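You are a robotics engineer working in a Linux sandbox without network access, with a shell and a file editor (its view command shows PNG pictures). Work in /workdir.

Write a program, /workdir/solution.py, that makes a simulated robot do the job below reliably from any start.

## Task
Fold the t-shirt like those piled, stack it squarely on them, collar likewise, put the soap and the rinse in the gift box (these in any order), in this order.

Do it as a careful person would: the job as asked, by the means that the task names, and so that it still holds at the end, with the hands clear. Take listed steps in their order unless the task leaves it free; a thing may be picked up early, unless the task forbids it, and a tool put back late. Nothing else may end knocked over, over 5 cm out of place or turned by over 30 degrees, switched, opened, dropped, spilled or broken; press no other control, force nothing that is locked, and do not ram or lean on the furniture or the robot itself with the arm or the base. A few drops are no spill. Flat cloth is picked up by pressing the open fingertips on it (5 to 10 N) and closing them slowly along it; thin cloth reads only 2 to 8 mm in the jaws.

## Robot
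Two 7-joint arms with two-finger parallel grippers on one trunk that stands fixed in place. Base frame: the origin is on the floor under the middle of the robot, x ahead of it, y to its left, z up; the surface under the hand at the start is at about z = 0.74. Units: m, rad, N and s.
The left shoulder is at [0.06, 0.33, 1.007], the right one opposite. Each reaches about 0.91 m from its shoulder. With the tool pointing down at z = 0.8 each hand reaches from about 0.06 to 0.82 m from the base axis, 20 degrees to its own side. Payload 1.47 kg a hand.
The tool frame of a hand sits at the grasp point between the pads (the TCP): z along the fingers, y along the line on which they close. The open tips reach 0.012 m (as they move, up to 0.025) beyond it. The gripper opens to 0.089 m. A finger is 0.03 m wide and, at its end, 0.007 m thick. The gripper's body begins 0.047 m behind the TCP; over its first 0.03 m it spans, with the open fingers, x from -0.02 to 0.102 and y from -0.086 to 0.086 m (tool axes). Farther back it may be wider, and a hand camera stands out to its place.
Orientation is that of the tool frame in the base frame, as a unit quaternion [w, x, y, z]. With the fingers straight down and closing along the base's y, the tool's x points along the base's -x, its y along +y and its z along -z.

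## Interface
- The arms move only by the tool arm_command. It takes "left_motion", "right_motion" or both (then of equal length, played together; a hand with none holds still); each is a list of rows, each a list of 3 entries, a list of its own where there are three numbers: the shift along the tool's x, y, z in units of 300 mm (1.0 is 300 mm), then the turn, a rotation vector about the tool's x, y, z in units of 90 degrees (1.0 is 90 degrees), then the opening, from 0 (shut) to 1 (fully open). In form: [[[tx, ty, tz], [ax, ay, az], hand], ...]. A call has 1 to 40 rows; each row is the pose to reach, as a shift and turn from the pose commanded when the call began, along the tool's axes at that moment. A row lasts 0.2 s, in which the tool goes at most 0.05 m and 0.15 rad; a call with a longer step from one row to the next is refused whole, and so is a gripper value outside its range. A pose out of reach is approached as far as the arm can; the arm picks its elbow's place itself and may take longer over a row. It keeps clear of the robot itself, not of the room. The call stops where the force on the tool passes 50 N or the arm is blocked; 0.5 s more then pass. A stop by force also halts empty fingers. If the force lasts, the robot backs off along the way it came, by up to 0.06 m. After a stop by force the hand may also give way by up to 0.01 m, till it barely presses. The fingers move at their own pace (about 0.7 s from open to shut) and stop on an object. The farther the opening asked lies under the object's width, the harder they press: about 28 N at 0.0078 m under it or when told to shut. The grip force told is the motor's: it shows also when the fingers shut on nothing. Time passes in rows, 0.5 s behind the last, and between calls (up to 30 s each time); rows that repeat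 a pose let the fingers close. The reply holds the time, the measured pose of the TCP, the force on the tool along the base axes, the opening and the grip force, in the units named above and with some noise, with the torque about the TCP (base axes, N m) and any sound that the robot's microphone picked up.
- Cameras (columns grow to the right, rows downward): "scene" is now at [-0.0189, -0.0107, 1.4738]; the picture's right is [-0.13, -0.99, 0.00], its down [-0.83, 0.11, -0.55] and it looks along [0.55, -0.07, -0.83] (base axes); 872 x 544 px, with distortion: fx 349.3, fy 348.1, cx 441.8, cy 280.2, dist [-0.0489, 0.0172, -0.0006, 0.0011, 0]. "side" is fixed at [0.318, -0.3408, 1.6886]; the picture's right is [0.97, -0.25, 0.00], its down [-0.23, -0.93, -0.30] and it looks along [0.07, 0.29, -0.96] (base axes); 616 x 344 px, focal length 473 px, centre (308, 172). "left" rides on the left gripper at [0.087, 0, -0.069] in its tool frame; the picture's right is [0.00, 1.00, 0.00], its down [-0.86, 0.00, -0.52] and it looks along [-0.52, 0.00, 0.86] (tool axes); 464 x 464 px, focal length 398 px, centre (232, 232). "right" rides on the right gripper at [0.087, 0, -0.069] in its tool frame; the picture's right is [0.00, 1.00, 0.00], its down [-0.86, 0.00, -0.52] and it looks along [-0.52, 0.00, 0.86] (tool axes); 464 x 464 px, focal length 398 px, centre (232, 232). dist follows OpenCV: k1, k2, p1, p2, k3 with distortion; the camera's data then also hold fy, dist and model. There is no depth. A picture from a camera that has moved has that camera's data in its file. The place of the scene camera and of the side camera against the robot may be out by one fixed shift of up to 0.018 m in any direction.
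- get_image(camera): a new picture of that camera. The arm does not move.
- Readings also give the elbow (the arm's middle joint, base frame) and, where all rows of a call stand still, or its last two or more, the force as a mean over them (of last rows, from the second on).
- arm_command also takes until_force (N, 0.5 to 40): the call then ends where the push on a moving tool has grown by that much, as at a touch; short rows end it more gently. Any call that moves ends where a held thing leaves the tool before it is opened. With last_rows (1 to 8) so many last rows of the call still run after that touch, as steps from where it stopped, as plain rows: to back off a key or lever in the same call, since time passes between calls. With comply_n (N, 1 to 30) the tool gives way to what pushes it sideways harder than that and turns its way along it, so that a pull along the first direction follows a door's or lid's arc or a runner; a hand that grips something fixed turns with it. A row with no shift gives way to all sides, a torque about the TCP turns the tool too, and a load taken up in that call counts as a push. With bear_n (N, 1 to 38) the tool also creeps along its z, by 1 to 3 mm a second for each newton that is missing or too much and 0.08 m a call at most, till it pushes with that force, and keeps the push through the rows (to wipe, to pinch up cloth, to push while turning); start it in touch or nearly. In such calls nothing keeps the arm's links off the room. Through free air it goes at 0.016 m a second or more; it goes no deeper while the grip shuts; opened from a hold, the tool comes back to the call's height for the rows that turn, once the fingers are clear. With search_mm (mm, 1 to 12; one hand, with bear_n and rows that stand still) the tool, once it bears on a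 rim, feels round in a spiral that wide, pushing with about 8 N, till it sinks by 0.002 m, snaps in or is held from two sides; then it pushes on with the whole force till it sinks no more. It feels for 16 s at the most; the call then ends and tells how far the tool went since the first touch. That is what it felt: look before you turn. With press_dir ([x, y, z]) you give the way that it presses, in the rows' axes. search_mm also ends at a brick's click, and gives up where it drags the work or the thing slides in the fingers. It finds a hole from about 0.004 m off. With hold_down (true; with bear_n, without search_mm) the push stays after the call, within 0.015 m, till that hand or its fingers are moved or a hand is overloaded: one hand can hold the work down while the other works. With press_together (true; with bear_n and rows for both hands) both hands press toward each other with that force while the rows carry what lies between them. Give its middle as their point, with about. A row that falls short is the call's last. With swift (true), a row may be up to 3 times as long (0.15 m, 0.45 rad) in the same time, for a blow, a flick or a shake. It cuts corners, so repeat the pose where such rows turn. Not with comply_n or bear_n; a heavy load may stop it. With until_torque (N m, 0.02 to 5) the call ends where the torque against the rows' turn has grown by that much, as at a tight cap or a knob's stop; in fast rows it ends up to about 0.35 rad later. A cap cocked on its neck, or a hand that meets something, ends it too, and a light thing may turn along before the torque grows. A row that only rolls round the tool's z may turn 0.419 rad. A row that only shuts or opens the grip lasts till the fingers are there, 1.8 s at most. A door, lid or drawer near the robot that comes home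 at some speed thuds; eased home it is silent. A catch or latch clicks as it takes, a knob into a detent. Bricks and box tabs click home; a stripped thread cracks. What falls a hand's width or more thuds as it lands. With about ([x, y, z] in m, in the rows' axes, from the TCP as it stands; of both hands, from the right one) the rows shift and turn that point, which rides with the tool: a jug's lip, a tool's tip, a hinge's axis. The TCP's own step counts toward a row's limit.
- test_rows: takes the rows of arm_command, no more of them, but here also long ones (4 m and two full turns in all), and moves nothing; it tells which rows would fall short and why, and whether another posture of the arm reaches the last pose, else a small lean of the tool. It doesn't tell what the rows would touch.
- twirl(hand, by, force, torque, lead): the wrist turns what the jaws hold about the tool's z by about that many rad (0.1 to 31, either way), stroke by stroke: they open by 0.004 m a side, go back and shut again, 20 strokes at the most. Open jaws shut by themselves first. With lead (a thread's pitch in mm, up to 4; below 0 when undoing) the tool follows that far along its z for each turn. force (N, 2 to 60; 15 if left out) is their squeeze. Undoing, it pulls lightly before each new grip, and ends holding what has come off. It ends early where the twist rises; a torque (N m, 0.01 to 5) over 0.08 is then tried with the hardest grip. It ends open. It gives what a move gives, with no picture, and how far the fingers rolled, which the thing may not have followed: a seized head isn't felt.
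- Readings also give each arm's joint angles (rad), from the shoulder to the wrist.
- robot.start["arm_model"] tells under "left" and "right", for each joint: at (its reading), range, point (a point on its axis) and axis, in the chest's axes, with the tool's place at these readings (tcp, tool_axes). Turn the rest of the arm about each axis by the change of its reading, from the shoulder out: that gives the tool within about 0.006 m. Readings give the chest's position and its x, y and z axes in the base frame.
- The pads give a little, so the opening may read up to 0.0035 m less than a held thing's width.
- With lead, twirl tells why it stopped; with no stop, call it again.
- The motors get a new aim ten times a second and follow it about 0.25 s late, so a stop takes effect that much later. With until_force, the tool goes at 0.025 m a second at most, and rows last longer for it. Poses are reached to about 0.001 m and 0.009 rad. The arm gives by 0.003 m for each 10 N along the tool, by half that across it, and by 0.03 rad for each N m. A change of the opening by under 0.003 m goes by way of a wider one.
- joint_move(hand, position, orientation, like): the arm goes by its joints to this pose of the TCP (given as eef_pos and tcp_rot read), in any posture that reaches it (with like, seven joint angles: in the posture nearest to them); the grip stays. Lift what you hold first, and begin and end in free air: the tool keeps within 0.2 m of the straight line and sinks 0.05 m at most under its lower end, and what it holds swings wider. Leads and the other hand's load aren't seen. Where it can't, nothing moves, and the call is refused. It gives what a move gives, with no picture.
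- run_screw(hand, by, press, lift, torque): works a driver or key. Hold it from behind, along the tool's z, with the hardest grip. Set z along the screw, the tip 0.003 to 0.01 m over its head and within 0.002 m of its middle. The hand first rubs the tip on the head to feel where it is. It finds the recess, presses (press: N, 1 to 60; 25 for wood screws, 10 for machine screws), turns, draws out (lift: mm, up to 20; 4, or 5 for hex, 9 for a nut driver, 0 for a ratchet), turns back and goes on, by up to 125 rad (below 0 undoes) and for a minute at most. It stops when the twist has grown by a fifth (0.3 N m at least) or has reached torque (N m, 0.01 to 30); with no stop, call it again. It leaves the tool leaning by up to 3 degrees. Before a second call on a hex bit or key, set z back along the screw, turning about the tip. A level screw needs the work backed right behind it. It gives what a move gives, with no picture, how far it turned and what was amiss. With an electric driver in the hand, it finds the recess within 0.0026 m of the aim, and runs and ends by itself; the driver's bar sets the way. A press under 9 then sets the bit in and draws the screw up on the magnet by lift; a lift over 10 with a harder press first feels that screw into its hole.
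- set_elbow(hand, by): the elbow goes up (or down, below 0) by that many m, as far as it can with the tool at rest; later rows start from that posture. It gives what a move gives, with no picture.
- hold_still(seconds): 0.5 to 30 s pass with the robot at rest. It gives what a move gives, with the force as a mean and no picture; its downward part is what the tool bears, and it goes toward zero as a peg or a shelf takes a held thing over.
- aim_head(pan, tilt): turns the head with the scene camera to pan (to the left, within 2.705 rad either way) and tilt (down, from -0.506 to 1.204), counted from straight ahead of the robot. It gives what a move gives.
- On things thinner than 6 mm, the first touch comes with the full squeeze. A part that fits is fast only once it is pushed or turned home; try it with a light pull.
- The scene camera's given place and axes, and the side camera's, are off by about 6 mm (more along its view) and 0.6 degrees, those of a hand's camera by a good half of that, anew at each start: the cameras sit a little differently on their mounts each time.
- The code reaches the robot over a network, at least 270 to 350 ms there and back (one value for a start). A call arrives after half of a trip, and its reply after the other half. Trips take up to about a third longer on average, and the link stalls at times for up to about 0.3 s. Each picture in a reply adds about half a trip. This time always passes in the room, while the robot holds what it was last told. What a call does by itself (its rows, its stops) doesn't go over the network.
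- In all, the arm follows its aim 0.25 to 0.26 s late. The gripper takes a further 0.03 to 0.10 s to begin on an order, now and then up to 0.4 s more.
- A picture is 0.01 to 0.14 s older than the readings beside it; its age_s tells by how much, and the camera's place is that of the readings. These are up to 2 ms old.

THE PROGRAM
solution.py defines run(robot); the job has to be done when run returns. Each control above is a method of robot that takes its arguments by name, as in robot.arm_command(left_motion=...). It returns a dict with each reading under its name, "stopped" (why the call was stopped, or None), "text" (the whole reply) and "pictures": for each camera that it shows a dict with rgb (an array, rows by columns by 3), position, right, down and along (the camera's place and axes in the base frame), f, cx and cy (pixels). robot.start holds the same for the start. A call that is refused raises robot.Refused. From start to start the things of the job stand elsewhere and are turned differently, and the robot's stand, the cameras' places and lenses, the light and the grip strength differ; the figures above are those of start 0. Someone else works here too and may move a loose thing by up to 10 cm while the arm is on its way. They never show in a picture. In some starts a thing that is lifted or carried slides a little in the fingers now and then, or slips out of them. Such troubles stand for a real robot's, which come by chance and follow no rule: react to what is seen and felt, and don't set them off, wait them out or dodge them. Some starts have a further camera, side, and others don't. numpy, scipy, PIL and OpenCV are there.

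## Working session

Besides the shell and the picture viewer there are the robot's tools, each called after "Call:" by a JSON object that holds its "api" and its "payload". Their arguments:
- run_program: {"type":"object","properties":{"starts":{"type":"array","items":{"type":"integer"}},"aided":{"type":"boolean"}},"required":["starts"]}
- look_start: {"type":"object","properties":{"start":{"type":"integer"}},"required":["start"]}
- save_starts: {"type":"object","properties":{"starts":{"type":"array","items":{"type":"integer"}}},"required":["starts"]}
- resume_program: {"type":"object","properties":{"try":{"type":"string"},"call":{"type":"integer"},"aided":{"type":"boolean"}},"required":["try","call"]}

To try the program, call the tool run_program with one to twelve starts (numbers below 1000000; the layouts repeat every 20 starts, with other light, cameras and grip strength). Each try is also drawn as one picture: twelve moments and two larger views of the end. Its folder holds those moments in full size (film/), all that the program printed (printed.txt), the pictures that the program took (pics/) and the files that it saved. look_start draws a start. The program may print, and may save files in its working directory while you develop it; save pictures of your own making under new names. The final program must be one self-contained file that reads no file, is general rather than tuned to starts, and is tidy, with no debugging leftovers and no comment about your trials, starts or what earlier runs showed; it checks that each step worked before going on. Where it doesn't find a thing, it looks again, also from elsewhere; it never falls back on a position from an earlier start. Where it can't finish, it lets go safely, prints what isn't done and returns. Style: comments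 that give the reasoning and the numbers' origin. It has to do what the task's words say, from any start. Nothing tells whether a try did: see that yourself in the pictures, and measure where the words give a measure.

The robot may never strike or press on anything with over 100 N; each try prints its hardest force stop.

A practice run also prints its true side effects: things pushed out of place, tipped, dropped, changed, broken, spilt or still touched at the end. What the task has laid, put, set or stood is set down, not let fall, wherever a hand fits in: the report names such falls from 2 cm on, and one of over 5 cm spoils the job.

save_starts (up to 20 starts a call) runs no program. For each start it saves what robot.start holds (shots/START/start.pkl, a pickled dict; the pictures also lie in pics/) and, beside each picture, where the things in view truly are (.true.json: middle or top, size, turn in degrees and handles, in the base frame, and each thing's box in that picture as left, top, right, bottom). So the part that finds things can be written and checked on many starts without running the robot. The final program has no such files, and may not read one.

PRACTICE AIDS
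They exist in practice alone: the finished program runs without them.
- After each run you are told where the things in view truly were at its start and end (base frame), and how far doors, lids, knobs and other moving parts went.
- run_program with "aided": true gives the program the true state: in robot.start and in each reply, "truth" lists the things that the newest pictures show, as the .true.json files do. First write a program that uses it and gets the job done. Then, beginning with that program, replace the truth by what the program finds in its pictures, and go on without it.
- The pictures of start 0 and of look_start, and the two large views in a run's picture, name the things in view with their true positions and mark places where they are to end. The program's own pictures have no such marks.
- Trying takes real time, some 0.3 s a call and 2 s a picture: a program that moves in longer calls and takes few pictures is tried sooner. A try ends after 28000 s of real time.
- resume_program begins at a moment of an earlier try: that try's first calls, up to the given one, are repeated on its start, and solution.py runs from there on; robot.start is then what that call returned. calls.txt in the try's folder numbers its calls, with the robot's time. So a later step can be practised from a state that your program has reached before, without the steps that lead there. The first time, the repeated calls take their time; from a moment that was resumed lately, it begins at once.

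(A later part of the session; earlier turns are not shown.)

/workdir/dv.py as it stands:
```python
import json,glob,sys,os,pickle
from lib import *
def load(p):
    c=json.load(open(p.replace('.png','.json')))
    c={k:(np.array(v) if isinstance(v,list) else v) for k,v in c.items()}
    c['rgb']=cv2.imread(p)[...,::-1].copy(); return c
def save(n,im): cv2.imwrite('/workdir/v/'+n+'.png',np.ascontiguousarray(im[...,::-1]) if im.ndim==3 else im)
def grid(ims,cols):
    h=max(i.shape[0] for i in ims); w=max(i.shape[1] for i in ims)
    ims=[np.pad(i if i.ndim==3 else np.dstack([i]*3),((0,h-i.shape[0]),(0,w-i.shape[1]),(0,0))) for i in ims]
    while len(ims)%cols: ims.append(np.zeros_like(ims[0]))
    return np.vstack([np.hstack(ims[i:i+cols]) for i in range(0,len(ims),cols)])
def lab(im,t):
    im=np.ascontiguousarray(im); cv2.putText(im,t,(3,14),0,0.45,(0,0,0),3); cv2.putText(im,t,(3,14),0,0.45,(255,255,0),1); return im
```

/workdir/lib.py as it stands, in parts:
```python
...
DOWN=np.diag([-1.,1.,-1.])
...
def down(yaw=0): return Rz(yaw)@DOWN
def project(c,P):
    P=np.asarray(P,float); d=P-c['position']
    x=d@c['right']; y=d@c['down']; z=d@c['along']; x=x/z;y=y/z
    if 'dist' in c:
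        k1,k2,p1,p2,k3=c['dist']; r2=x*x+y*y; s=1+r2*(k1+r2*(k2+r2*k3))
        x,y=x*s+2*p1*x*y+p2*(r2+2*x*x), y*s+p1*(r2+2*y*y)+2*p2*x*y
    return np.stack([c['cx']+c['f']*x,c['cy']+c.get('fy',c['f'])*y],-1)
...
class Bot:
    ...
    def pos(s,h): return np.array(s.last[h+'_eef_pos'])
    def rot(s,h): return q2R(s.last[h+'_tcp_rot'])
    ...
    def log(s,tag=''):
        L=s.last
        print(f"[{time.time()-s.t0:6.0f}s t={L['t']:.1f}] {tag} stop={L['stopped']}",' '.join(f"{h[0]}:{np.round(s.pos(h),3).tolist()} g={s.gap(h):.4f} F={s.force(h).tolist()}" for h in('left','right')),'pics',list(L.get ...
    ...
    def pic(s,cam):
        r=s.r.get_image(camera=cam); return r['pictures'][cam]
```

View /workdir/v/a.png

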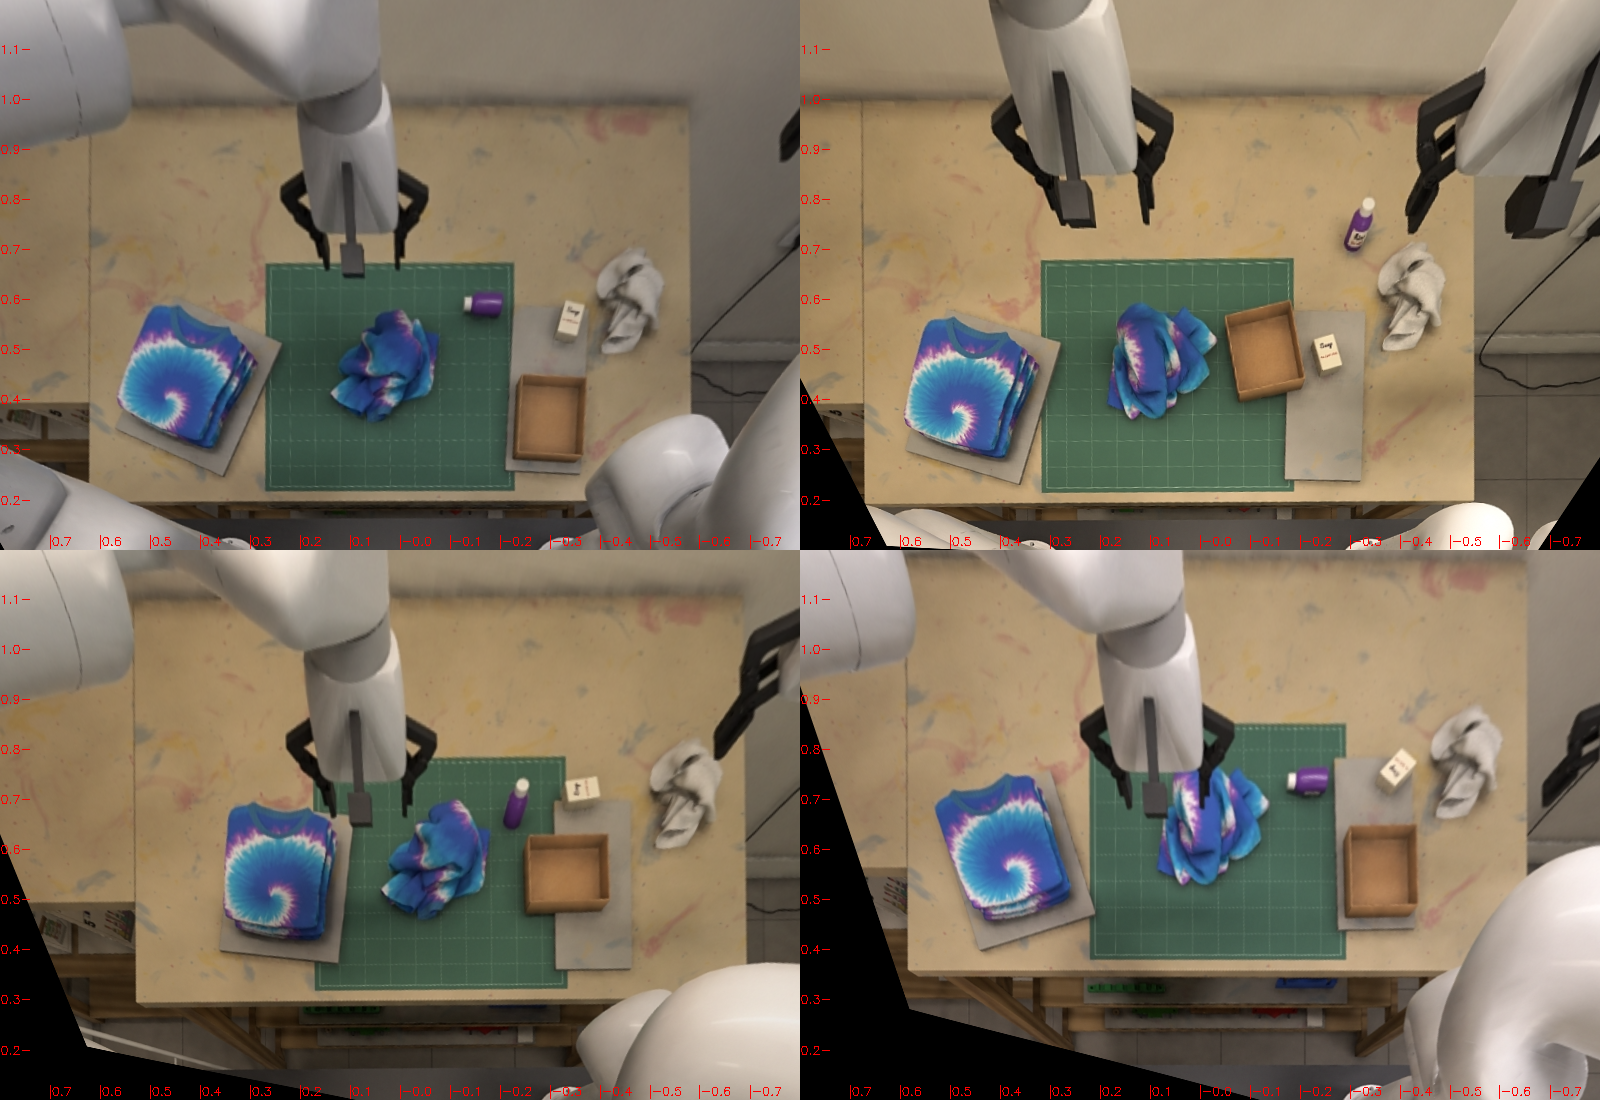

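View /workdir/v/b.png

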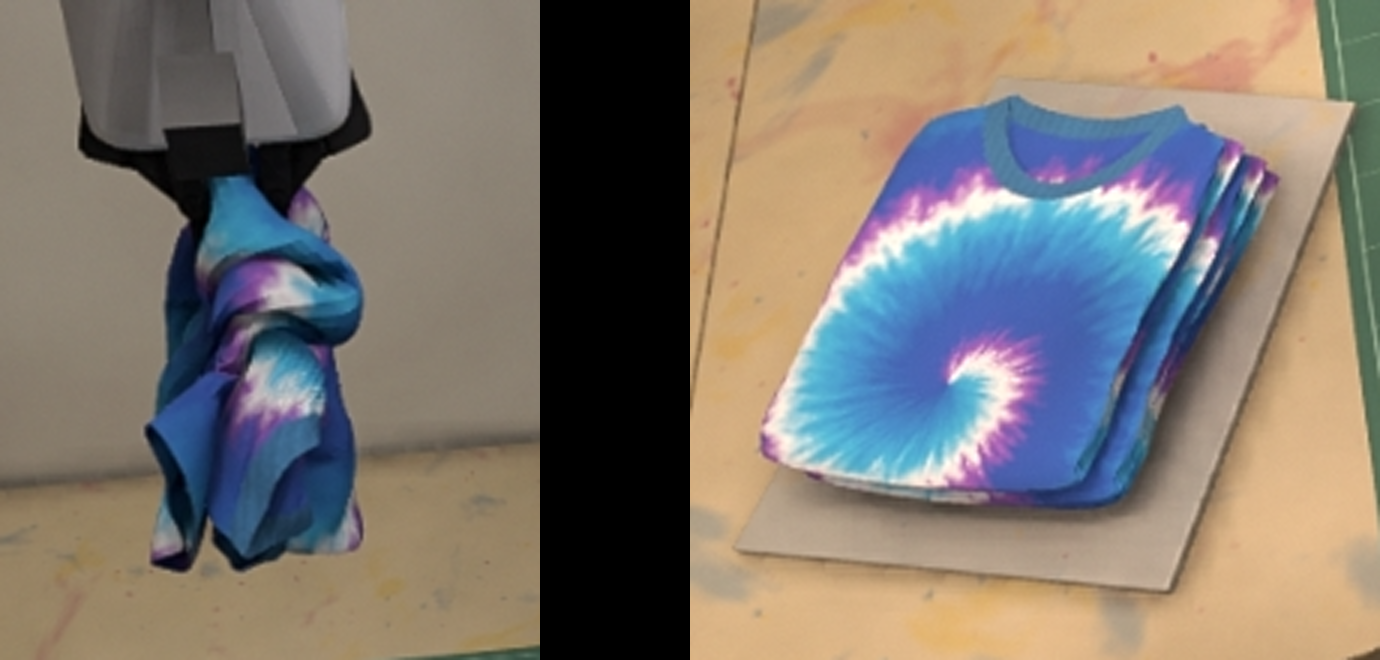

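```bash
cd /workdir; cat >> lib.py <<'EOF'

SH={'left':np.array([0.06,0.33,1.007]),'right':np.array([0.06,-0.33,1.007])}
def wrap(a): return (a+math.pi)%(2*math.pi)-math.pi
def azim(h,p): return math.atan2(p[1]-SH[h][1],p[0]-SH[h][0])
def ori(yaw,lean=(0,0)):
    """lean: horizontal vector, fingers point that way by its length (rad)"""
    return Rot.from_rotvec([lean[1],-lean[0],0]).as_matrix()@down(yaw)
def split(R):
    z=R[:,2]; a=math.acos(np.clip(-z[2],-1,1)); n=math.hypot(z[0],z[1])
    lean=z[:2]/n*a if n>1e-9 else np.zeros(2)
    M=Rot.from_rotvec([lean[1],-lean[0],0]).as_matrix().T@R@DOWN
    return math.atan2(M[1,0],M[0,0]),lean
def tip(gap): return 0.012+math.sqrt(0.055**2-(gap/2-0.0087)**2)-0.042
class B2(Bot):
    """state per hand: vector [x,y,z,yaw,leanx,leany,grip]"""
    def __init__(s,robot):
        super().__init__(robot); s.cmd={}
        for h in SH: s.sync(h,True)
    def sync(s,h,first=False):
        yaw,lean=split(s.rot(h)); p=s.pos(h)
        if first:
            q7=s.last[h+'_joint angles'][6]*(1 if h=='left' else -1); ref=azim(h,p)+math.pi+q7
        else: ref=s.cmd[h][3]
        s.cmd[h]=np.array([*p,ref+wrap(yaw-ref),*lean,s.grip[h]])
    def mid(s,h,p): return azim(h,p)+math.pi
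    def near(s,h,p,yaw,ref=None,per=math.pi):
        m=s.mid(h,p); ref=m if ref is None else ref
        c=[yaw+k*per for k in range(-6,7) if abs(yaw+k*per-m)<2.75]
        return min(c,key=lambda a:abs(a-ref))
    def mv(s,*ways,tag='',step=0.045,turn=0.14,**kw):
        """way: dict(left=dict(p=,yaw=,lean=,g=), step=, n=)"""
        hands=[h for h in SH if any(h in w for w in ways)]
        st={h:s.cmd[h].copy() for h in hands}; rows={h:[] for h in hands}
        for w in ways:
            goal={}; n=1
            for h in hands:
                v=st[h].copy(); d=w.get(h,{})
                if 'p' in d: v[:3]=d['p']
                if 'z' in d: v[2]=d['z']
                if 'd' in d: v[:3]+=d['d']
                if 'yaw' in d: v[3]=d['yaw']
                if 'lean' in d: v[4:6]=d['lean']
                if 'g' in d: v[6]=d['g']
                goal[h]=v; e=v-st[h]
                n=max(n,math.ceil(np.linalg.norm(e[:3])/w.get('step',step)),math.ceil((abs(e[3])+np.linalg.norm(e[4:6]))/turn))
            n=max(n,w.get('n',1))
            for h in hands: rows[h]+=[st[h]+(goal[h]-st[h])*k/n for k in range(1,n+1)]
            st=goal
        n=len(rows[hands[0]])
        for i in range(0,n,40):
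            a={}
            for h in hands:
                c=s.cmd[h]; R0=ori(c[3],c[4:6])
                a[h+'_motion']=[[((R0.T@(v[:3]-c[:3]))/0.3).tolist(),(Rot.from_matrix(R0.T@ori(v[3],v[4:6])).as_rotvec()/(math.pi/2)).tolist(),float(np.clip(v[6],0,1))] for v in rows[h][i:i+40]]
            s.last=s.r.arm_command(**a,**kw)
            for h in hands:
                s.cmd[h]=rows[h][i:i+40][-1].copy(); s.grip[h]=s.cmd[h][6]
                if s.last['stopped'] or 'bear_n' in kw or 'out of reach' in s.last['text']: s.sync(h)
            s.log(tag)
            for l in s.last['text'].split('\n'):
                if not any(l.startswith(k) for k in('t:','left_','right_','chest','head pan','left joints','right joints')): print('   >',l)
            if s.last['stopped']: break
        return s.last
    def truth(s,cam='scene'):
        r=s.r.get_image(camera=cam)
        for t in r.get('truth',[]):
            if t['name'].startswith('tie'):
                print('   shirt',{k:t[k] for k in('centre','own_corners','neck','lies_open')},flush=True); return t
EOF
cat > solution.py <<'EOF'
import os,sys
sys.path.insert(0,'/workdir')
from lib import *
N=int(os.getcwd().split('start')[-1].split('_')[0])
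def pinch(b,pts,gap=0.045,force=7):
    """pts: {hand:(xy,yaw)}"""
    g=gap/0.089
    b.mv({h:dict(p=[*p,0.90],yaw=y,lean=(0,0),g=g) for h,(p,y) in pts.items()},{h:dict(z=0.742+tip(gap)+0.012) for h in pts},tag='down')
    for h in pts:
        b.mv({h:dict(d=[0,0,-0.02])},until_force=force-2,tag='touch')
    b.mv({**{h:dict(g=0) for h in pts},'n':5},tag='close')
def run(robot):
    b=B2(robot); b.log('start')
    T=[t for t in robot.start['truth'] if t['name'].startswith('tie')][0]
    c=np.array(T['centre']); C=np.array(T['own_corners'])
    robot.aim_head(pan=0,tilt=0.95)
    b.mv(dict(left=dict(p=[c[0],c[1],1.02],yaw=math.pi,lean=(0.54,0)),right=dict(p=[0.35,-0.5,1.05],yaw=math.pi)),tag='look')
    b.pic('left')
    sl=sorted(C[2:],key=lambda p:-p[1])
    def inner(p,d=0.02):
        u=(c-p)[:2]; u/=np.linalg.norm(u); return p[:2]+u*d, math.atan2(u[1],u[0])
    var=N//20
    pts={}
    for h,p in zip(('left','right'),sl):
        q,a=inner(p)
        pts[h]=(q,b.near(h,q,a+(0 if var%2==0 else math.pi/2),ref=(4.0 if h=='left' else 2.3)))
    print(pts)
    b.mv(dict(left=dict(p=[*pts['left'][0],0.95],yaw=pts['left'][1],lean=(0,0)),right=dict(p=[*pts['right'][0],0.95],yaw=pts['right'][1])),tag='over')
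    if var<2:
        pinch(b,pts)
        b.mv(dict(left=dict(z=0.9),right=dict(z=0.9)),dict(left=dict(p=[0.45,c[1]+0.17,1.25],yaw=math.pi*(1 if var==0 else 1.5)),right=dict(p=[0.45,c[1]-0.17,1.25],yaw=math.pi*(1 if var==0 else 0.5))),tag='lift')
        b.truth()
        b.mv(dict(left=dict(d=[0,0.12,0]),right=dict(d=[0,-0.12,0])),until_force=2.5,tag='stretch')
        b.truth()
    else:
        pinch(b,{'left':pts['left']})
        b.mv(dict(left=dict(z=0.9),right=dict(p=[0.35,-0.4,1.05])),dict(left=dict(p=[0.50,c[1],1.38],lean=(0.9,-0.7))),tag='lift')
        b.truth()
        b.pic('side')
EOF
```

```text
(no output)
```

Call:
{"api": "run_program", "payload": {"starts": [0,20,40,4,24,44], "aided": true}}

```text
start 0: the program ran to its end; ended at 34 s after 12 calls; force stops 0; side effects: tee is still touched; picture: runs/004_start0/film.png
truly, at the start (base frame, m): tie-dyed t-shirt middle [0.455, 0.016, 0.772], its own corners (two of the hem, then the upper outer ends) [[0.534, 0.021, 0.741], [0.462, 0.012, 0.741], [0.406, 0.114, 0.741], [0.51, -0.061, 0.741]], the middle of its top edge [0.371, 0.038, 0.745], 21% lying open; soap middle [0.541, -0.335, 0.761], turned -105.0 degrees; gift box top [0.348, -0.293, 0.753], turned -93.0 degrees; rinse middle [0.579, -0.168, 0.758], turned 179.0 degrees; bandana middle [0.586, -0.46, 0.765], its own corners [[0.565, -0.48, 0.741], [0.492, -0.407, 0.747], [0.572, -0.509, 0.765], [0.708, -0.466, 0.741]], 17% lying open; gift board middle [0.418, -0.297, 0.744], turned -93.0 degrees; folded stock shirt middle [0.422, 0.398, 0.801], turned -114.0 degrees; gift box middle [0.348, -0.293, 0.766], turned -93.0 degrees; folded stock shirt middle [0.419, 0.393, 0.78], turned -113.0 degrees;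 folded stock shirt middle [0.428, 0.397, 0.759], turned -115.0 degrees; market board middle [0.426, 0.395, 0.744], turned -114.0 degrees
truly, at the end (base frame, m): tie-dyed t-shirt middle [0.445, -0.015, 1.162], its own corners (two of the hem, then the upper outer ends) [[0.459, -0.097, 0.983], [0.443, 0.112, 1.009], [0.462, 0.191, 1.228], [0.471, -0.163, 1.222]], the middle of its top edge [0.435, -0.007, 1.126], 15% lying open; soap middle [0.541, -0.335, 0.761], turned -105.0 degrees; gift box top [0.348, -0.293, 0.753], turned -93.0 degrees; rinse middle [0.579, -0.168, 0.758], turned 179.0 degrees
427, 0.09611146]), 5.176036589385496), 'right': (array([ 0.49837524, -0.04472533]), 2.191045812777718)}
[    14s t=13.0] over stop=None l:[0.415, 0.096, 0.951] g=0.0887 F=[0.4, 0.3, 0.0] r:[0.498, -0.046, 0.951] g=0.0887 F=[0.8, 0.6, 0.3] pics []
[    24s t=15.0] down stop=None l:[0.414, 0.094, 0.777] g=0.0450 F=[0.2, 0.0, 0.4] r:[0.498, -0.046, 0.778] g=0.0452 F=[-0.9, 0.7, 1.4] pics []
[    43s t=16.7] touch stop=stopped in row 1 (left hand): the force on the tool changed by as much as was asked; the commanded pose now lies on the row's line, as far along as the tool got l:[0.415, 0.093, 0.768] g=0.0450 F=[-0.1, -0.7, 2.0] r:[0.498, -0.046, 0.778] g=0.0452 F=[-0.7, 0.4, 0.4] pics []
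   > stopped in row 1 (left hand): the force on the tool changed by as much as was asked; the commanded pose now lies on the row's line, as far along as the tool got
[    63s t=18.3] touch stop=stopped in row 1 (right hand): the force on the tool changed by as much as was asked; the commanded pose now lies on the row's line, as far along as the tool got l:[0.415, 0.095, 0.769] g=0.0450 F=[-0.6, 0.4, 0.7] r:[0.499, -0.045, 0.772] g=0.0452 F=[-0.4, -1.0, 3.1] pics []
   > stopped in row 1 (right hand): the force on the tool changed by as much as was asked; the commanded pose now lies on the row's line, as far along as the tool got
[   194s t=26.3] close stop=None l:[0.415, 0.095, 0.769] g=0.0077 F=[0.4, -0.5, 1.6] r:[0.499, -0.045, 0.772] g=0.0090 F=[0.3, 0.2, 3.2] pics []
[   258s t=30.8] lift stop=None l:[0.45, 0.185, 1.25] g=0.0085 F=[0.2, -6.0, -0.4] r:[0.449, -0.151, 1.251] g=0.0051 F=[-0.7, 5.5, -0.7] pics []
   shirt {'centre': [0.444, -0.01, 1.162], 'own_corners': [[0.457, -0.097, 0.979], [0.445, 0.122, 1.017], [0.466, 0.183, 1.228], [0.471, -0.156, 1.22]], 'neck': [0.435, -0.005, 1.123], 'lies_open': 0.15}
[   294s t=33.0] stretch stop=stopped in row 1 (left hand): the force on the tool changed by as much as was asked; the commanded pose now lies on the row's line, as far along as the tool got l:[0.45, 0.193, 1.251] g=0.0055 F=[0.4, -6.5, 0.2] r:[0.449, -0.158, 1.252] g=0.0056 F=[0.4, 7.3, -1.0] pics []
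   > stopped in row 1 (left hand): the force on the tool changed by as much as was asked; the commanded pose now lies on the row's line, as far along as the tool got
   shirt {'centre': [0.445, -0.015, 1.162], 'own_corners': [[0.458, -0.098, 0.982], [0.447, 0.112, 1.009], [0.462, 0.191, 1.228], [0.471, -0.163, 1.222]], 'neck': [0.435, -0.007, 1.126], 'lies_open': 0.15}

start 20: the program ran to its end; ended at 32 s after 12 calls; force stops 0; side effects: tee is still touched; picture: runs/004_start20/film.png
truly, at the start (base frame, m): tie-dyed t-shirt middle [0.455, 0.016, 0.772], its own corners (two of the hem, then the upper outer ends) [[0.534, 0.02, 0.741], [0.462, 0.012, 0.741], [0.406, 0.114, 0.741], [0.51, -0.061, 0.741]], the middle of its top edge [0.371, 0.038, 0.745], 21% lying open; soap middle [0.541, -0.335, 0.761], turned -105.0 degrees; gift box top [0.348, -0.294, 0.753], turned -93.0 degrees; rinse middle [0.579, -0.168, 0.758], turned 179.0 degrees; gift box middle [0.348, -0.294, 0.766], turned -93.0 degrees; gift board middle [0.418, -0.297, 0.744], turned -93.0 degrees; bandana middle [0.586, -0.46, 0.765], its own corners [[0.565, -0.48, 0.741], [0.492, -0.407, 0.747], [0.572, -0.509, 0.765], [0.708, -0.466, 0.741]], 17% lying open
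truly, at the end (base frame, m): tie-dyed t-shirt middle [0.457, -0.006, 1.15], its own corners (two of the hem, then the upper outer ends) [[0.455, -0.152, 0.966], [0.48, 0.129, 0.966], [0.451, 0.209, 1.221], [0.433, -0.166, 1.162]], the middle of its top edge [0.454, 0.006, 1.13], 15% lying open; soap middle [0.541, -0.335, 0.761], turned -105.0 degrees; gift box top [0.348, -0.294, 0.753], turned -93.0 degrees; rinse middle [0.579, -0.168, 0.758], turned 179.0 degrees
494427, 0.09611146]), 3.6052402625905993), 'right': (array([ 0.49837524, -0.04472533]), 3.7618421395726145)}
[    14s t=11.1] over stop=None l:[0.415, 0.099, 0.95] g=0.0880 F=[-1.4, 8.6, 0.6] r:[0.499, -0.05, 0.949] g=0.0879 F=[2.4, -8.5, -1.1] pics []
[    23s t=13.0] down stop=None l:[0.416, 0.098, 0.777] g=0.0444 F=[0.2, 0.2, 0.1] r:[0.499, -0.046, 0.78] g=0.0451 F=[-0.1, 0.1, 1.6] pics []
[    46s t=14.6] touch stop=stopped in row 1 (left hand): the force on the tool changed by as much as was asked; the commanded pose now lies on the row's line, as far along as the tool got l:[0.416, 0.097, 0.77] g=0.0444 F=[-0.2, -0.2, 3.0] r:[0.499, -0.046, 0.779] g=0.0451 F=[-0.1, -0.4, 1.7] pics []
   > stopped in row 1 (left hand): the force on the tool changed by as much as was asked; the commanded pose now lies on the row's line, as far along as the tool got
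[    68s t=16.1] touch stop=stopped in row 1 (right hand): the force on the tool changed by as much as was asked; the commanded pose now lies on the row's line, as far along as the tool got l:[0.416, 0.098, 0.77] g=0.0450 F=[0.3, -0.7, 1.0] r:[0.501, -0.046, 0.776] g=0.0451 F=[1.2, -0.6, 2.7] pics []
   > stopped in row 1 (right hand): the force on the tool changed by as much as was asked; the commanded pose now lies on the row's line, as far along as the tool got
[   185s t=23.7] close stop=None l:[0.417, 0.097, 0.771] g=0.0079 F=[-0.1, -0.3, 2.6] r:[0.5, -0.046, 0.776] g=0.0042 F=[0.4, -0.7, 3.4] pics []
[   247s t=28.4] lift stop=None l:[0.451, 0.189, 1.25] g=0.0044 F=[-0.5, -0.6, -1.1] r:[0.451, -0.152, 1.248] g=0.0034 F=[-0.2, 0.6, -0.5] pics []
   shirt {'centre': [0.454, -0.007, 1.135], 'own_corners': [[0.444, -0.162, 0.954], [0.482, 0.122, 0.951], [0.45, 0.188, 1.221], [0.428, -0.151, 1.163]], 'neck': [0.438, 0.005, 1.107], 'lies_open': 0.17}
[   270s t=31.0] stretch stop=stopped in row 1 (left hand): the force on the tool changed by as much as was asked; the commanded pose now lies on the row's line, as far along as the tool got l:[0.451, 0.21, 1.25] g=0.0044 F=[0.1, -2.1, 0.3] r:[0.451, -0.172, 1.25] g=0.0034 F=[0.2, 2.7, -0.3] pics []
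   > stopped in row 1 (left hand): the force on the tool changed by as much as was asked; the commanded pose now lies on the row's line, as far along as the tool got
   shirt {'centre': [0.457, -0.006, 1.15], 'own_corners': [[0.455, -0.152, 0.966], [0.479, 0.128, 0.966], [0.451, 0.209, 1.221], [0.433, -0.166, 1.162]], 'neck': [0.454, 0.006, 1.13], 'lies_open': 0.15}

start 40: the program ran to its end; ended at 31 s after 10 calls; force stops 0; side effects: tee is still touched; picture: runs/004_start40/film.png
truly, at the start (base frame, m): tie-dyed t-shirt middle [0.455, 0.016, 0.772], its own corners (two of the hem, then the upper outer ends) [[0.534, 0.02, 0.741], [0.462, 0.012, 0.741], [0.406, 0.114, 0.741], [0.51, -0.061, 0.741]], the middle of its top edge [0.371, 0.038, 0.745], 21% lying open; soap middle [0.541, -0.335, 0.761], turned -105.0 degrees; gift box top [0.348, -0.294, 0.753], turned -93.0 degrees; rinse middle [0.579, -0.168, 0.758], turned 179.0 degrees; gift box middle [0.348, -0.294, 0.766], turned -93.0 degrees; gift board middle [0.418, -0.297, 0.744], turned -93.0 degrees; bandana middle [0.586, -0.46, 0.765], its own corners [[0.565, -0.48, 0.741], [0.492, -0.407, 0.747], [0.572, -0.509, 0.765], [0.708, -0.466, 0.741]], 17% lying open
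truly, at the end (base frame, m): tie-dyed t-shirt middle [0.514, -0.021, 1.17], its own corners (two of the hem, then the upper outer ends) [[0.54, 0.047, 0.949], [0.465, -0.008, 1.098], [0.52, 0.014, 1.358], [0.502, -0.062, 0.975]], the middle of its top edge [0.593, -0.009, 1.21], 10% lying open; soap middle [0.541, -0.335, 0.761], turned -105.0 degrees; gift box top [0.348, -0.294, 0.753], turned -93.0 degrees; rinse middle [0.579, -0.168, 0.758], turned 179.0 degrees; gift box middle [0.348, -0.294, 0.766], turned -93.0 degrees; gift board middle [0.418, -0.297, 0.744], turned -93.0 degrees; bandana middle [0.586, -0.46, 0.765], its own corners [[0.565, -0.48, 0.741], [0.492, -0.407, 0.747], [0.572, -0.509, 0.765], [0.708, -0.466, 0.741]], 17% lying open
[     0s t=0.0] start stop=None l:[0.462, -0.017, 1.059] g=0.0887 F=[-0.2, -0.7, 0.5] r:[0.415, -0.376, 1.073] g=0.0891 F=[0.8, -0.7, 0.0] pics ['scene', 'right', 'left', 'side']
[     7s t=7.8] look stop=None l:[0.455, 0.015, 1.02] g=0.0887 F=[0.8, 0.0, 0.2] r:[0.351, -0.501, 1.05] g=0.0891 F=[0.2, 0.5, 0.0] pics []
{'left': (array([0.41494427, 0.09611146]), 5.176036589385496), 'right': (array([ 0.49837524, -0.04472533]), 2.191045812777718)}
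[    15s t=13.2] over stop=None l:[0.415, 0.096, 0.95] g=0.0887 F=[-0.3, 0.5, -0.2] r:[0.499, -0.043, 0.949] g=0.0891 F=[0.2, -0.7, -0.6] pics []
[    22s t=15.2] down stop=None l:[0.414, 0.095, 0.775] g=0.0453 F=[-0.1, -1.2, 1.4] r:[0.499, -0.044, 0.949] g=0.0891 F=[-0.5, 0.6, 0.2] pics []
[    39s t=16.9] touch stop=stopped in row 1 (left hand): the force on the tool changed by as much as was asked; the commanded pose now lies on the row's line, as far along as the tool got l:[0.414, 0.095, 0.768] g=0.0453 F=[0.4, 0.8, 1.7] r:[0.499, -0.044, 0.949] g=0.0891 F=[0.1, 0.6, 0.9] pics []
   > stopped in row 1 (left hand): the force on the tool changed by as much as was asked; the commanded pose now lies on the row's line, as far along as the tool got
[   123s t=24.7] close stop=None l:[0.415, 0.095, 0.768] g=0.0084 F=[0.4, -0.2, 2.1] r:[0.499, -0.044, 0.949] g=0.0891 F=[-0.7, 0.5, -0.3] pics []
[   181s t=29.6] lift stop=None l:[0.504, 0.016, 1.38] g=0.0057 F=[0.3, -0.3, 0.2] r:[0.35, -0.398, 1.048] g=0.0891 F=[0.2, -0.3, 0.0] pics []
   shirt {'centre': [0.509, -0.023, 1.172], 'own_corners': [[0.603, -0.055, 0.956], [0.517, 0.053, 1.104], [0.52, 0.013, 1.358], [0.447, -0.034, 0.98]], 'neck': [0.573, -0.049, 1.202], 'lies_open': 0.11}

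start 4: the program ran to its end; ended at 31 s after 12 calls; force stops 0; side effects: tee is still touched; picture: runs/004_start4/film.png
truly, at the start (base frame, m): tie-dyed t-shirt middle [0.461, 0.034, 0.772], its own corners (two of the hem, then the upper outer ends) [[0.382, 0.03, 0.741], [0.454, 0.038, 0.741], [0.51, -0.064, 0.741], [0.406, 0.111, 0.741]], the middle of its top edge [0.545, 0.012, 0.745], 20% lying open; soap middle [0.454, -0.135, 0.752], turned 34.0 degrees; gift box top [0.355, -0.31, 0.753], turned -88.0 degrees; rinse middle [0.472, -0.336, 0.785], turned -168.0 degrees; bandana middle [0.586, -0.46, 0.765], its own corners [[0.565, -0.48, 0.741], [0.492, -0.407, 0.747], [0.572, -0.509, 0.765], [0.708, -0.466, 0.741]], 17% lying open; gift board middle [0.425, -0.308, 0.744], turned -88.0 degrees; gift box middle [0.355, -0.31, 0.766], turned -88.0 degrees; folded stock shirt middle [0.421, 0.338, 0.801], turned -68.0 degrees; folded stock shirt middle [0.422, 0.332, 0.78], turned -67.0 degrees; folded stock shirt middle [0.43, 0.339, 0.759], turned -70.0 degrees
truly, at the end (base frame, m): tie-dyed t-shirt middle [0.436, 0.062, 1.163], its own corners (two of the hem, then the upper outer ends) [[0.421, 0.149, 0.991], [0.4, -0.057, 1.005], [0.465, -0.136, 1.238], [0.423, 0.201, 1.218]], the middle of its top edge [0.444, 0.048, 1.125], 15% lying open; soap middle [0.454, -0.135, 0.752], turned 34.0 degrees; gift box top [0.355, -0.31, 0.753], turned -88.0 degrees; rinse middle [0.472, -0.336, 0.785], turned -168.0 degrees
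0.41762476, 0.09472533]), 2.191045812777718), 'right': (array([ 0.50105573, -0.04611146]), 2.0344439357957027)}
[    16s t=11.9] over stop=None l:[0.417, 0.096, 0.95] g=0.0885 F=[0.4, 0.1, 0.8] r:[0.502, -0.047, 0.95] g=0.0888 F=[-0.3, -0.7, 0.5] pics []
[    31s t=14.5] down stop=None l:[0.415, 0.094, 0.778] g=0.0451 F=[-0.8, 0.1, 1.3] r:[0.503, -0.046, 0.775] g=0.0451 F=[0.2, -0.8, -0.5] pics []
[    52s t=16.1] touch stop=stopped in row 1 (left hand): the force on the tool changed by as much as was asked; the commanded pose now lies on the row's line, as far along as the tool got l:[0.417, 0.094, 0.772] g=0.0451 F=[-0.2, 0.0, 3.3] r:[0.503, -0.046, 0.775] g=0.0451 F=[0.4, -0.1, -0.1] pics []
   > stopped in row 1 (left hand): the force on the tool changed by as much as was asked; the commanded pose now lies on the row's line, as far along as the tool got
[    75s t=17.8] touch stop=stopped in row 1 (right hand): the force on the tool changed by as much as was asked; the commanded pose now lies on the row's line, as far along as the tool got l:[0.416, 0.094, 0.772] g=0.0451 F=[0.0, 0.1, 2.1] r:[0.504, -0.046, 0.766] g=0.0451 F=[-0.7, 0.3, 1.9] pics []
   > stopped in row 1 (right hand): the force on the tool changed by as much as was asked; the commanded pose now lies on the row's line, as far along as the tool got
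[   191s t=25.7] close stop=None l:[0.416, 0.094, 0.773] g=0.0059 F=[0.6, 0.2, 2.9] r:[0.504, -0.046, 0.767] g=0.0077 F=[-0.1, 0.4, 4.8] pics []
[   237s t=28.9] lift stop=None l:[0.447, 0.2, 1.25] g=0.0052 F=[-1.2, -5.8, -0.8] r:[0.448, -0.131, 1.25] g=0.0055 F=[0.2, 8.4, -0.4] pics []
   shirt {'centre': [0.437, 0.065, 1.164], 'own_corners': [[0.42, 0.16, 0.99], [0.409, -0.054, 1.004], [0.466, -0.132, 1.237], [0.425, 0.201, 1.217]], 'neck': [0.443, 0.053, 1.126], 'lies_open': 0.15}
[   259s t=30.8] stretch stop=stopped in row 1 (left hand): the force on the tool changed by as much as was asked; the commanded pose now lies on the row's line, as far along as the tool got l:[0.446, 0.2, 1.251] g=0.0052 F=[-1.0, -6.9, -0.3] r:[0.448, -0.135, 1.25] g=0.0055 F=[0.5, 7.0, 0.6] pics []
   > stopped in row 1 (left hand): the force on the tool changed by as much as was asked; the commanded pose now lies on the row's line, as far along as the tool got
   shirt {'centre': [0.437, 0.062, 1.163], 'own_corners': [[0.421, 0.147, 0.991], [0.401, -0.057, 1.005], [0.465, -0.136, 1.238], [0.423, 0.201, 1.218]], 'neck': [0.445, 0.048, 1.125], 'lies_open': 0.14}

start 24: the program ran to its end; ended at 31 s after 12 calls; force stops 0; side effects: tee is still touched; picture: runs/004_start24/film.png
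truly, at the start (base frame, m): tie-dyed t-shirt middle [0.461, 0.034, 0.772], its own corners (two of the hem, then the upper outer ends) [[0.382, 0.03, 0.741], [0.454, 0.038, 0.741], [0.51, -0.064, 0.741], [0.406, 0.111, 0.741]], the middle of its top edge [0.545, 0.012, 0.745], 20% lying open; soap middle [0.454, -0.135, 0.752], turned 34.0 degrees; gift box top [0.354, -0.31, 0.753], turned -88.0 degrees; rinse middle [0.472, -0.336, 0.785], turned -168.0 degrees; gift box middle [0.354, -0.31, 0.766], turned -88.0 degrees; gift board middle [0.424, -0.308, 0.744], turned -88.0 degrees; bandana middle [0.586, -0.46, 0.765], its own corners [[0.565, -0.48, 0.741], [0.492, -0.407, 0.747], [0.572, -0.509, 0.765], [0.708, -0.466, 0.741]], 17% lying open; folded stock shirt middle [0.421, 0.337, 0.801], turned -68.0 degrees; folded stock shirt middle [0.423, 0.332, 0.78], turned -67.0 degrees; folded stock shirt middle [0.43, 0.339, 0.759], turned -70.0 degrees
truly, at the end (base frame, m): tie-dyed t-shirt middle [0.443, 0.046, 1.154], its own corners (two of the hem, then the upper outer ends) [[0.391, 0.161, 0.979], [0.408, -0.093, 0.985], [0.445, -0.137, 1.22], [0.406, 0.191, 1.176]], the middle of its top edge [0.454, 0.058, 1.129], 15% lying open; soap middle [0.454, -0.135, 0.752], turned 34.0 degrees; gift box top [0.354, -0.31, 0.753], turned -88.0 degrees; rinse middle [0.472, -0.336, 0.785], turned -168.0 degrees
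[0.41762476, 0.09472533]), 3.7618421395726145), 'right': (array([ 0.50105573, -0.04611146]), 3.6052402625905993)}
[    14s t=11.2] over stop=None l:[0.419, 0.098, 0.948] g=0.0884 F=[-0.7, 7.7, -0.2] r:[0.503, -0.05, 0.95] g=0.0885 F=[-0.4, -8.4, 1.1] pics []
[    24s t=13.1] down stop=None l:[0.417, 0.094, 0.778] g=0.0444 F=[0.1, 0.3, 1.9] r:[0.5, -0.045, 0.778] g=0.0452 F=[-0.1, 0.1, 0.3] pics []
[    46s t=14.6] touch stop=stopped in row 1 (left hand): the force on the tool changed by as much as was asked; the commanded pose now lies on the row's line, as far along as the tool got l:[0.418, 0.094, 0.775] g=0.0446 F=[-0.9, 0.0, 2.7] r:[0.5, -0.046, 0.777] g=0.0452 F=[-0.3, -0.2, 1.1] pics []
   > stopped in row 1 (left hand): the force on the tool changed by as much as was asked; the commanded pose now lies on the row's line, as far along as the tool got
[    69s t=16.3] touch stop=stopped in row 1 (right hand): the force on the tool changed by as much as was asked; the commanded pose now lies on the row's line, as far along as the tool got l:[0.416, 0.095, 0.776] g=0.0445 F=[0.3, 1.0, 2.9] r:[0.501, -0.046, 0.77] g=0.0452 F=[-0.2, -0.1, 2.1] pics []
   > stopped in row 1 (right hand): the force on the tool changed by as much as was asked; the commanded pose now lies on the row's line, as far along as the tool got
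[   203s t=24.1] close stop=None l:[0.418, 0.094, 0.776] g=0.0089 F=[0.7, -0.5, 3.4] r:[0.5, -0.046, 0.77] g=0.0053 F=[-0.1, 0.8, 3.3] pics []
[   275s t=28.6] lift stop=None l:[0.448, 0.201, 1.251] g=0.0040 F=[-0.1, -7.3, 0.6] r:[0.448, -0.134, 1.25] g=0.0048 F=[-0.3, 7.2, -0.2] pics []
   shirt {'centre': [0.445, 0.046, 1.154], 'own_corners': [[0.391, 0.154, 0.979], [0.414, -0.093, 0.985], [0.447, -0.137, 1.22], [0.407, 0.191, 1.175]], 'neck': [0.45, 0.059, 1.133], 'lies_open': 0.15}
[   297s t=30.6] stretch stop=stopped in row 1 (left hand): the force on the tool changed by as much as was asked; the commanded pose now lies on the row's line, as far along as the tool got l:[0.448, 0.203, 1.251] g=0.0040 F=[0.4, -7.1, -1.3] r:[0.446, -0.134, 1.25] g=0.0048 F=[-0.5, 6.5, 0.0] pics []
   > stopped in row 1 (left hand): the force on the tool changed by as much as was asked; the commanded pose now lies on the row's line, as far along as the tool got
   shirt {'centre': [0.444, 0.046, 1.154], 'own_corners': [[0.395, 0.162, 0.978], [0.41, -0.091, 0.985], [0.445, -0.137, 1.22], [0.406, 0.191, 1.176]], 'neck': [0.454, 0.058, 1.129], 'lies_open': 0.15}

start 44: the program ran to its end; ended at 28 s after 10 calls; force stops 0; side effects: tee is still touched; picture: runs/004_start44/film.png
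truly, at the start (base frame, m): tie-dyed t-shirt middle [0.461, 0.034, 0.772], its own corners (two of the hem, then the upper outer ends) [[0.382, 0.03, 0.741], [0.454, 0.038, 0.741], [0.51, -0.064, 0.741], [0.406, 0.111, 0.741]], the middle of its top edge [0.545, 0.012, 0.745], 20% lying open; soap middle [0.454, -0.135, 0.752], turned 34.0 degrees; gift box top [0.355, -0.31, 0.753], turned -88.0 degrees; rinse middle [0.472, -0.336, 0.785], turned -168.0 degrees; bandana middle [0.586, -0.46, 0.765], its own corners [[0.565, -0.48, 0.741], [0.492, -0.407, 0.747], [0.572, -0.509, 0.765], [0.708, -0.466, 0.741]], 17% lying open; gift box middle [0.355, -0.31, 0.766], turned -88.0 degrees; gift board middle [0.425, -0.308, 0.744], turned -88.0 degrees; folded stock shirt middle [0.421, 0.338, 0.801], turned -68.0 degrees; folded stock shirt middle [0.422, 0.332, 0.78], turned -67.0 degrees; folded stock shirt middle [0.43, 0.339, 0.759], turned -70.0 degrees; market board middle [0.425, 0.338, 0.744], turned -68.0 degrees
truly, at the end (base frame, m): tie-dyed t-shirt middle [0.531, -0.007, 1.234], its own corners (two of the hem, then the upper outer ends) [[0.512, 0.021, 1.118], [0.525, -0.063, 1.038], [0.54, -0.008, 1.069], [0.522, 0.029, 1.337]], the middle of its top edge [0.582, 0.036, 1.24], 13% lying open; soap middle [0.454, -0.135, 0.752], turned 34.0 degrees; gift box top [0.355, -0.31, 0.753], turned -88.0 degrees; rinse middle [0.472, -0.336, 0.785], turned -168.0 degrees; gift box middle [0.355, -0.31, 0.766], turned -88.0 degrees; gift board middle [0.425, -0.308, 0.744], turned -88.0 degrees; bandana middle [0.586, -0.46, 0.765], its own corners [[0.565, -0.48, 0.741], [0.492, -0.407, 0.747], [0.572, -0.509, 0.765], [0.708, -0.466, 0.741]], 17%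 lying open
[     0s t=0.0] start stop=None l:[0.461, 0.044, 1.02] g=0.0887 F=[-0.2, -0.3, 0.6] r:[0.432, -0.474, 1.024] g=0.0890 F=[-0.2, 0.1, -0.3] pics ['scene', 'right', 'left', 'side']
[     9s t=7.6] look stop=None l:[0.461, 0.034, 1.02] g=0.0887 F=[0.2, -0.8, -0.3] r:[0.35, -0.5, 1.05] g=0.0890 F=[0.3, -0.3, 0.0] pics []
{'left': (array([0.41762476, 0.09472533]), 2.191045812777718), 'right': (array([ 0.50105573, -0.04611146]), 2.0344439357957027)}
[    15s t=11.2] over stop=None l:[0.417, 0.095, 0.95] g=0.0887 F=[0.1, 0.5, -0.1] r:[0.503, -0.044, 0.949] g=0.0890 F=[0.9, -2.0, -0.1] pics []
[    22s t=13.1] down stop=None l:[0.419, 0.095, 0.777] g=0.0453 F=[0.1, -0.3, 1.1] r:[0.502, -0.044, 0.948] g=0.0890 F=[0.2, 0.2, 0.2] pics []
[    44s t=14.7] touch stop=stopped in row 1 (left hand): the force on the tool changed by as much as was asked; the commanded pose now lies on the row's line, as far along as the tool got l:[0.419, 0.095, 0.771] g=0.0453 F=[0.5, 1.0, 2.4] r:[0.502, -0.044, 0.948] g=0.0890 F=[0.7, -0.2, -0.5] pics []
   > stopped in row 1 (left hand): the force on the tool changed by as much as was asked; the commanded pose now lies on the row's line, as far along as the tool got
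[   166s t=22.1] close stop=None l:[0.419, 0.094, 0.772] g=0.0090 F=[-0.3, -1.0, 4.4] r:[0.502, -0.044, 0.948] g=0.0890 F=[-1.4, 0.1, -0.4] pics []
[   221s t=27.0] lift stop=None l:[0.498, 0.03, 1.379] g=0.0050 F=[0.3, -0.3, -1.1] r:[0.354, -0.399, 1.05] g=0.0890 F=[-0.4, 0.0, -0.5] pics []
   shirt {'centre': [0.527, -0.005, 1.234], 'own_corners': [[0.507, 0.025, 1.119], [0.516, -0.058, 1.038], [0.532, -0.004, 1.069], [0.522, 0.029, 1.338]], 'neck': [0.581, 0.035, 1.24], 'lies_open': 0.13}
```

```bash
cd /workdir; for d in runs/004_*; do echo $d; ls -l --time-style=full-iso $d | awk '{print $7,$9}' | tr '\n' ' '; ls $d/pics | tr '\n' ' '; echo; done; python3 -c "
from dv import *
ims=[]
for s in (0,20,40,4,24,44):
    f=sorted(glob.glob(f'runs/004_start{s}/pics/*scene.png'))[-1]
    c=load(f); uv=project(c,[0.45,0.02,1.1]); u=int(uv[0]); 
    ims.append(lab(cv2.resize(c['rgb'][0:330,u-190:u+190],None,fx=1.4,fy=1.4),str(s)))
save('a',grid(ims,3))
save('b',grid([load(sorted(glob.glob(f'runs/004_start{s}/pics/*left.png'))[-1])['rgb'] for s in (0,4)],2))
"
```

```text
runs/004_start0
  00:00:00.000000000 calls.txt 17:50:33.138188199 film 00:00:00.000000000 film.png 17:49:51.214260956 pics 17:49:51.226186431 printed.txt 17:44:50.313876795 solution.py 000_left.json 000_left.png 000_right.json 000_right.png 000_scene.json 000_scene.png 000_side.json 000_side.png 004_left.json 004_left.png 014_scene.json 014_scene.png 016_scene.json 016_scene.png 
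runs/004_start20
  00:00:00.000000000 calls.txt 17:49:56.310186646 film 00:00:00.000000000 film.png 17:49:23.562214928 pics 17:49:23.574185265 printed.txt 17:44:48.983616354 solution.py 000_left.json 000_left.png 000_right.json 000_right.png 000_scene.json 000_scene.png 000_side.json 000_side.png 004_left.json 004_left.png 013_scene.json 013_scene.png 015_scene.json 015_scene.png 
runs/004_start24
  00:00:00.000000000 calls.txt 17:50:27.938187980 film 00:00:00.000000000 film.png 17:49:50.861072173 pics 17:49:50.874186417 printed.txt 17:44:47.346782223 solution.py 000_left.json 000_left.png 000_right.json 000_right.png 000_scene.json 000_scene.png 000_side.json 000_side.png 004_left.json 004_left.png 013_scene.json 013_scene.png 015_scene.json 015_scene.png 
runs/004_start4
  00:00:00.000000000 calls.txt 17:49:47.458186273 film 00:00:00.000000000 film.png 17:49:11.398032637 pics 17:49:11.410184752 printed.txt 17:44:46.134607326 solution.py 000_left.json 000_left.png 000_right.json 000_right.png 000_scene.json 000_scene.png 000_side.json 000_side.png 004_left.json 004_left.png 013_scene.json 013_scene.png 015_scene.json 015_scene.png 
runs/004_start40
  00:00:00.000000000 calls.txt 17:48:56.906184140 film 00:00:00.000000000 film.png 17:48:02.355925894 pics 17:47:56.002181571 printed.txt 17:44:49.129923809 solution.py 000_left.json 000_left.png 000_right.json 000_right.png 000_scene.json 000_scene.png 000_side.json 000_side.png 004_left.json 004_left.png 012_scene.json 012_scene.png 013_side.json 013_side.png 
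runs/004_start44
  00:00:00.000000000 calls.txt 17:49:20.458185134 film 00:00:00.000000000 film.png 17:48:42.766877179 pics 17:48:37.494183322 printed.txt 17:44:49.947772654 solution.py 000_left.json 000_left.png 000_right.json 000_right.png 000_scene.json 000_scene.png 000_side.json 000_side.png 004_left.json 004_left.png 012_scene.json 012_scene.png 013_side.json 013_side.png 
```

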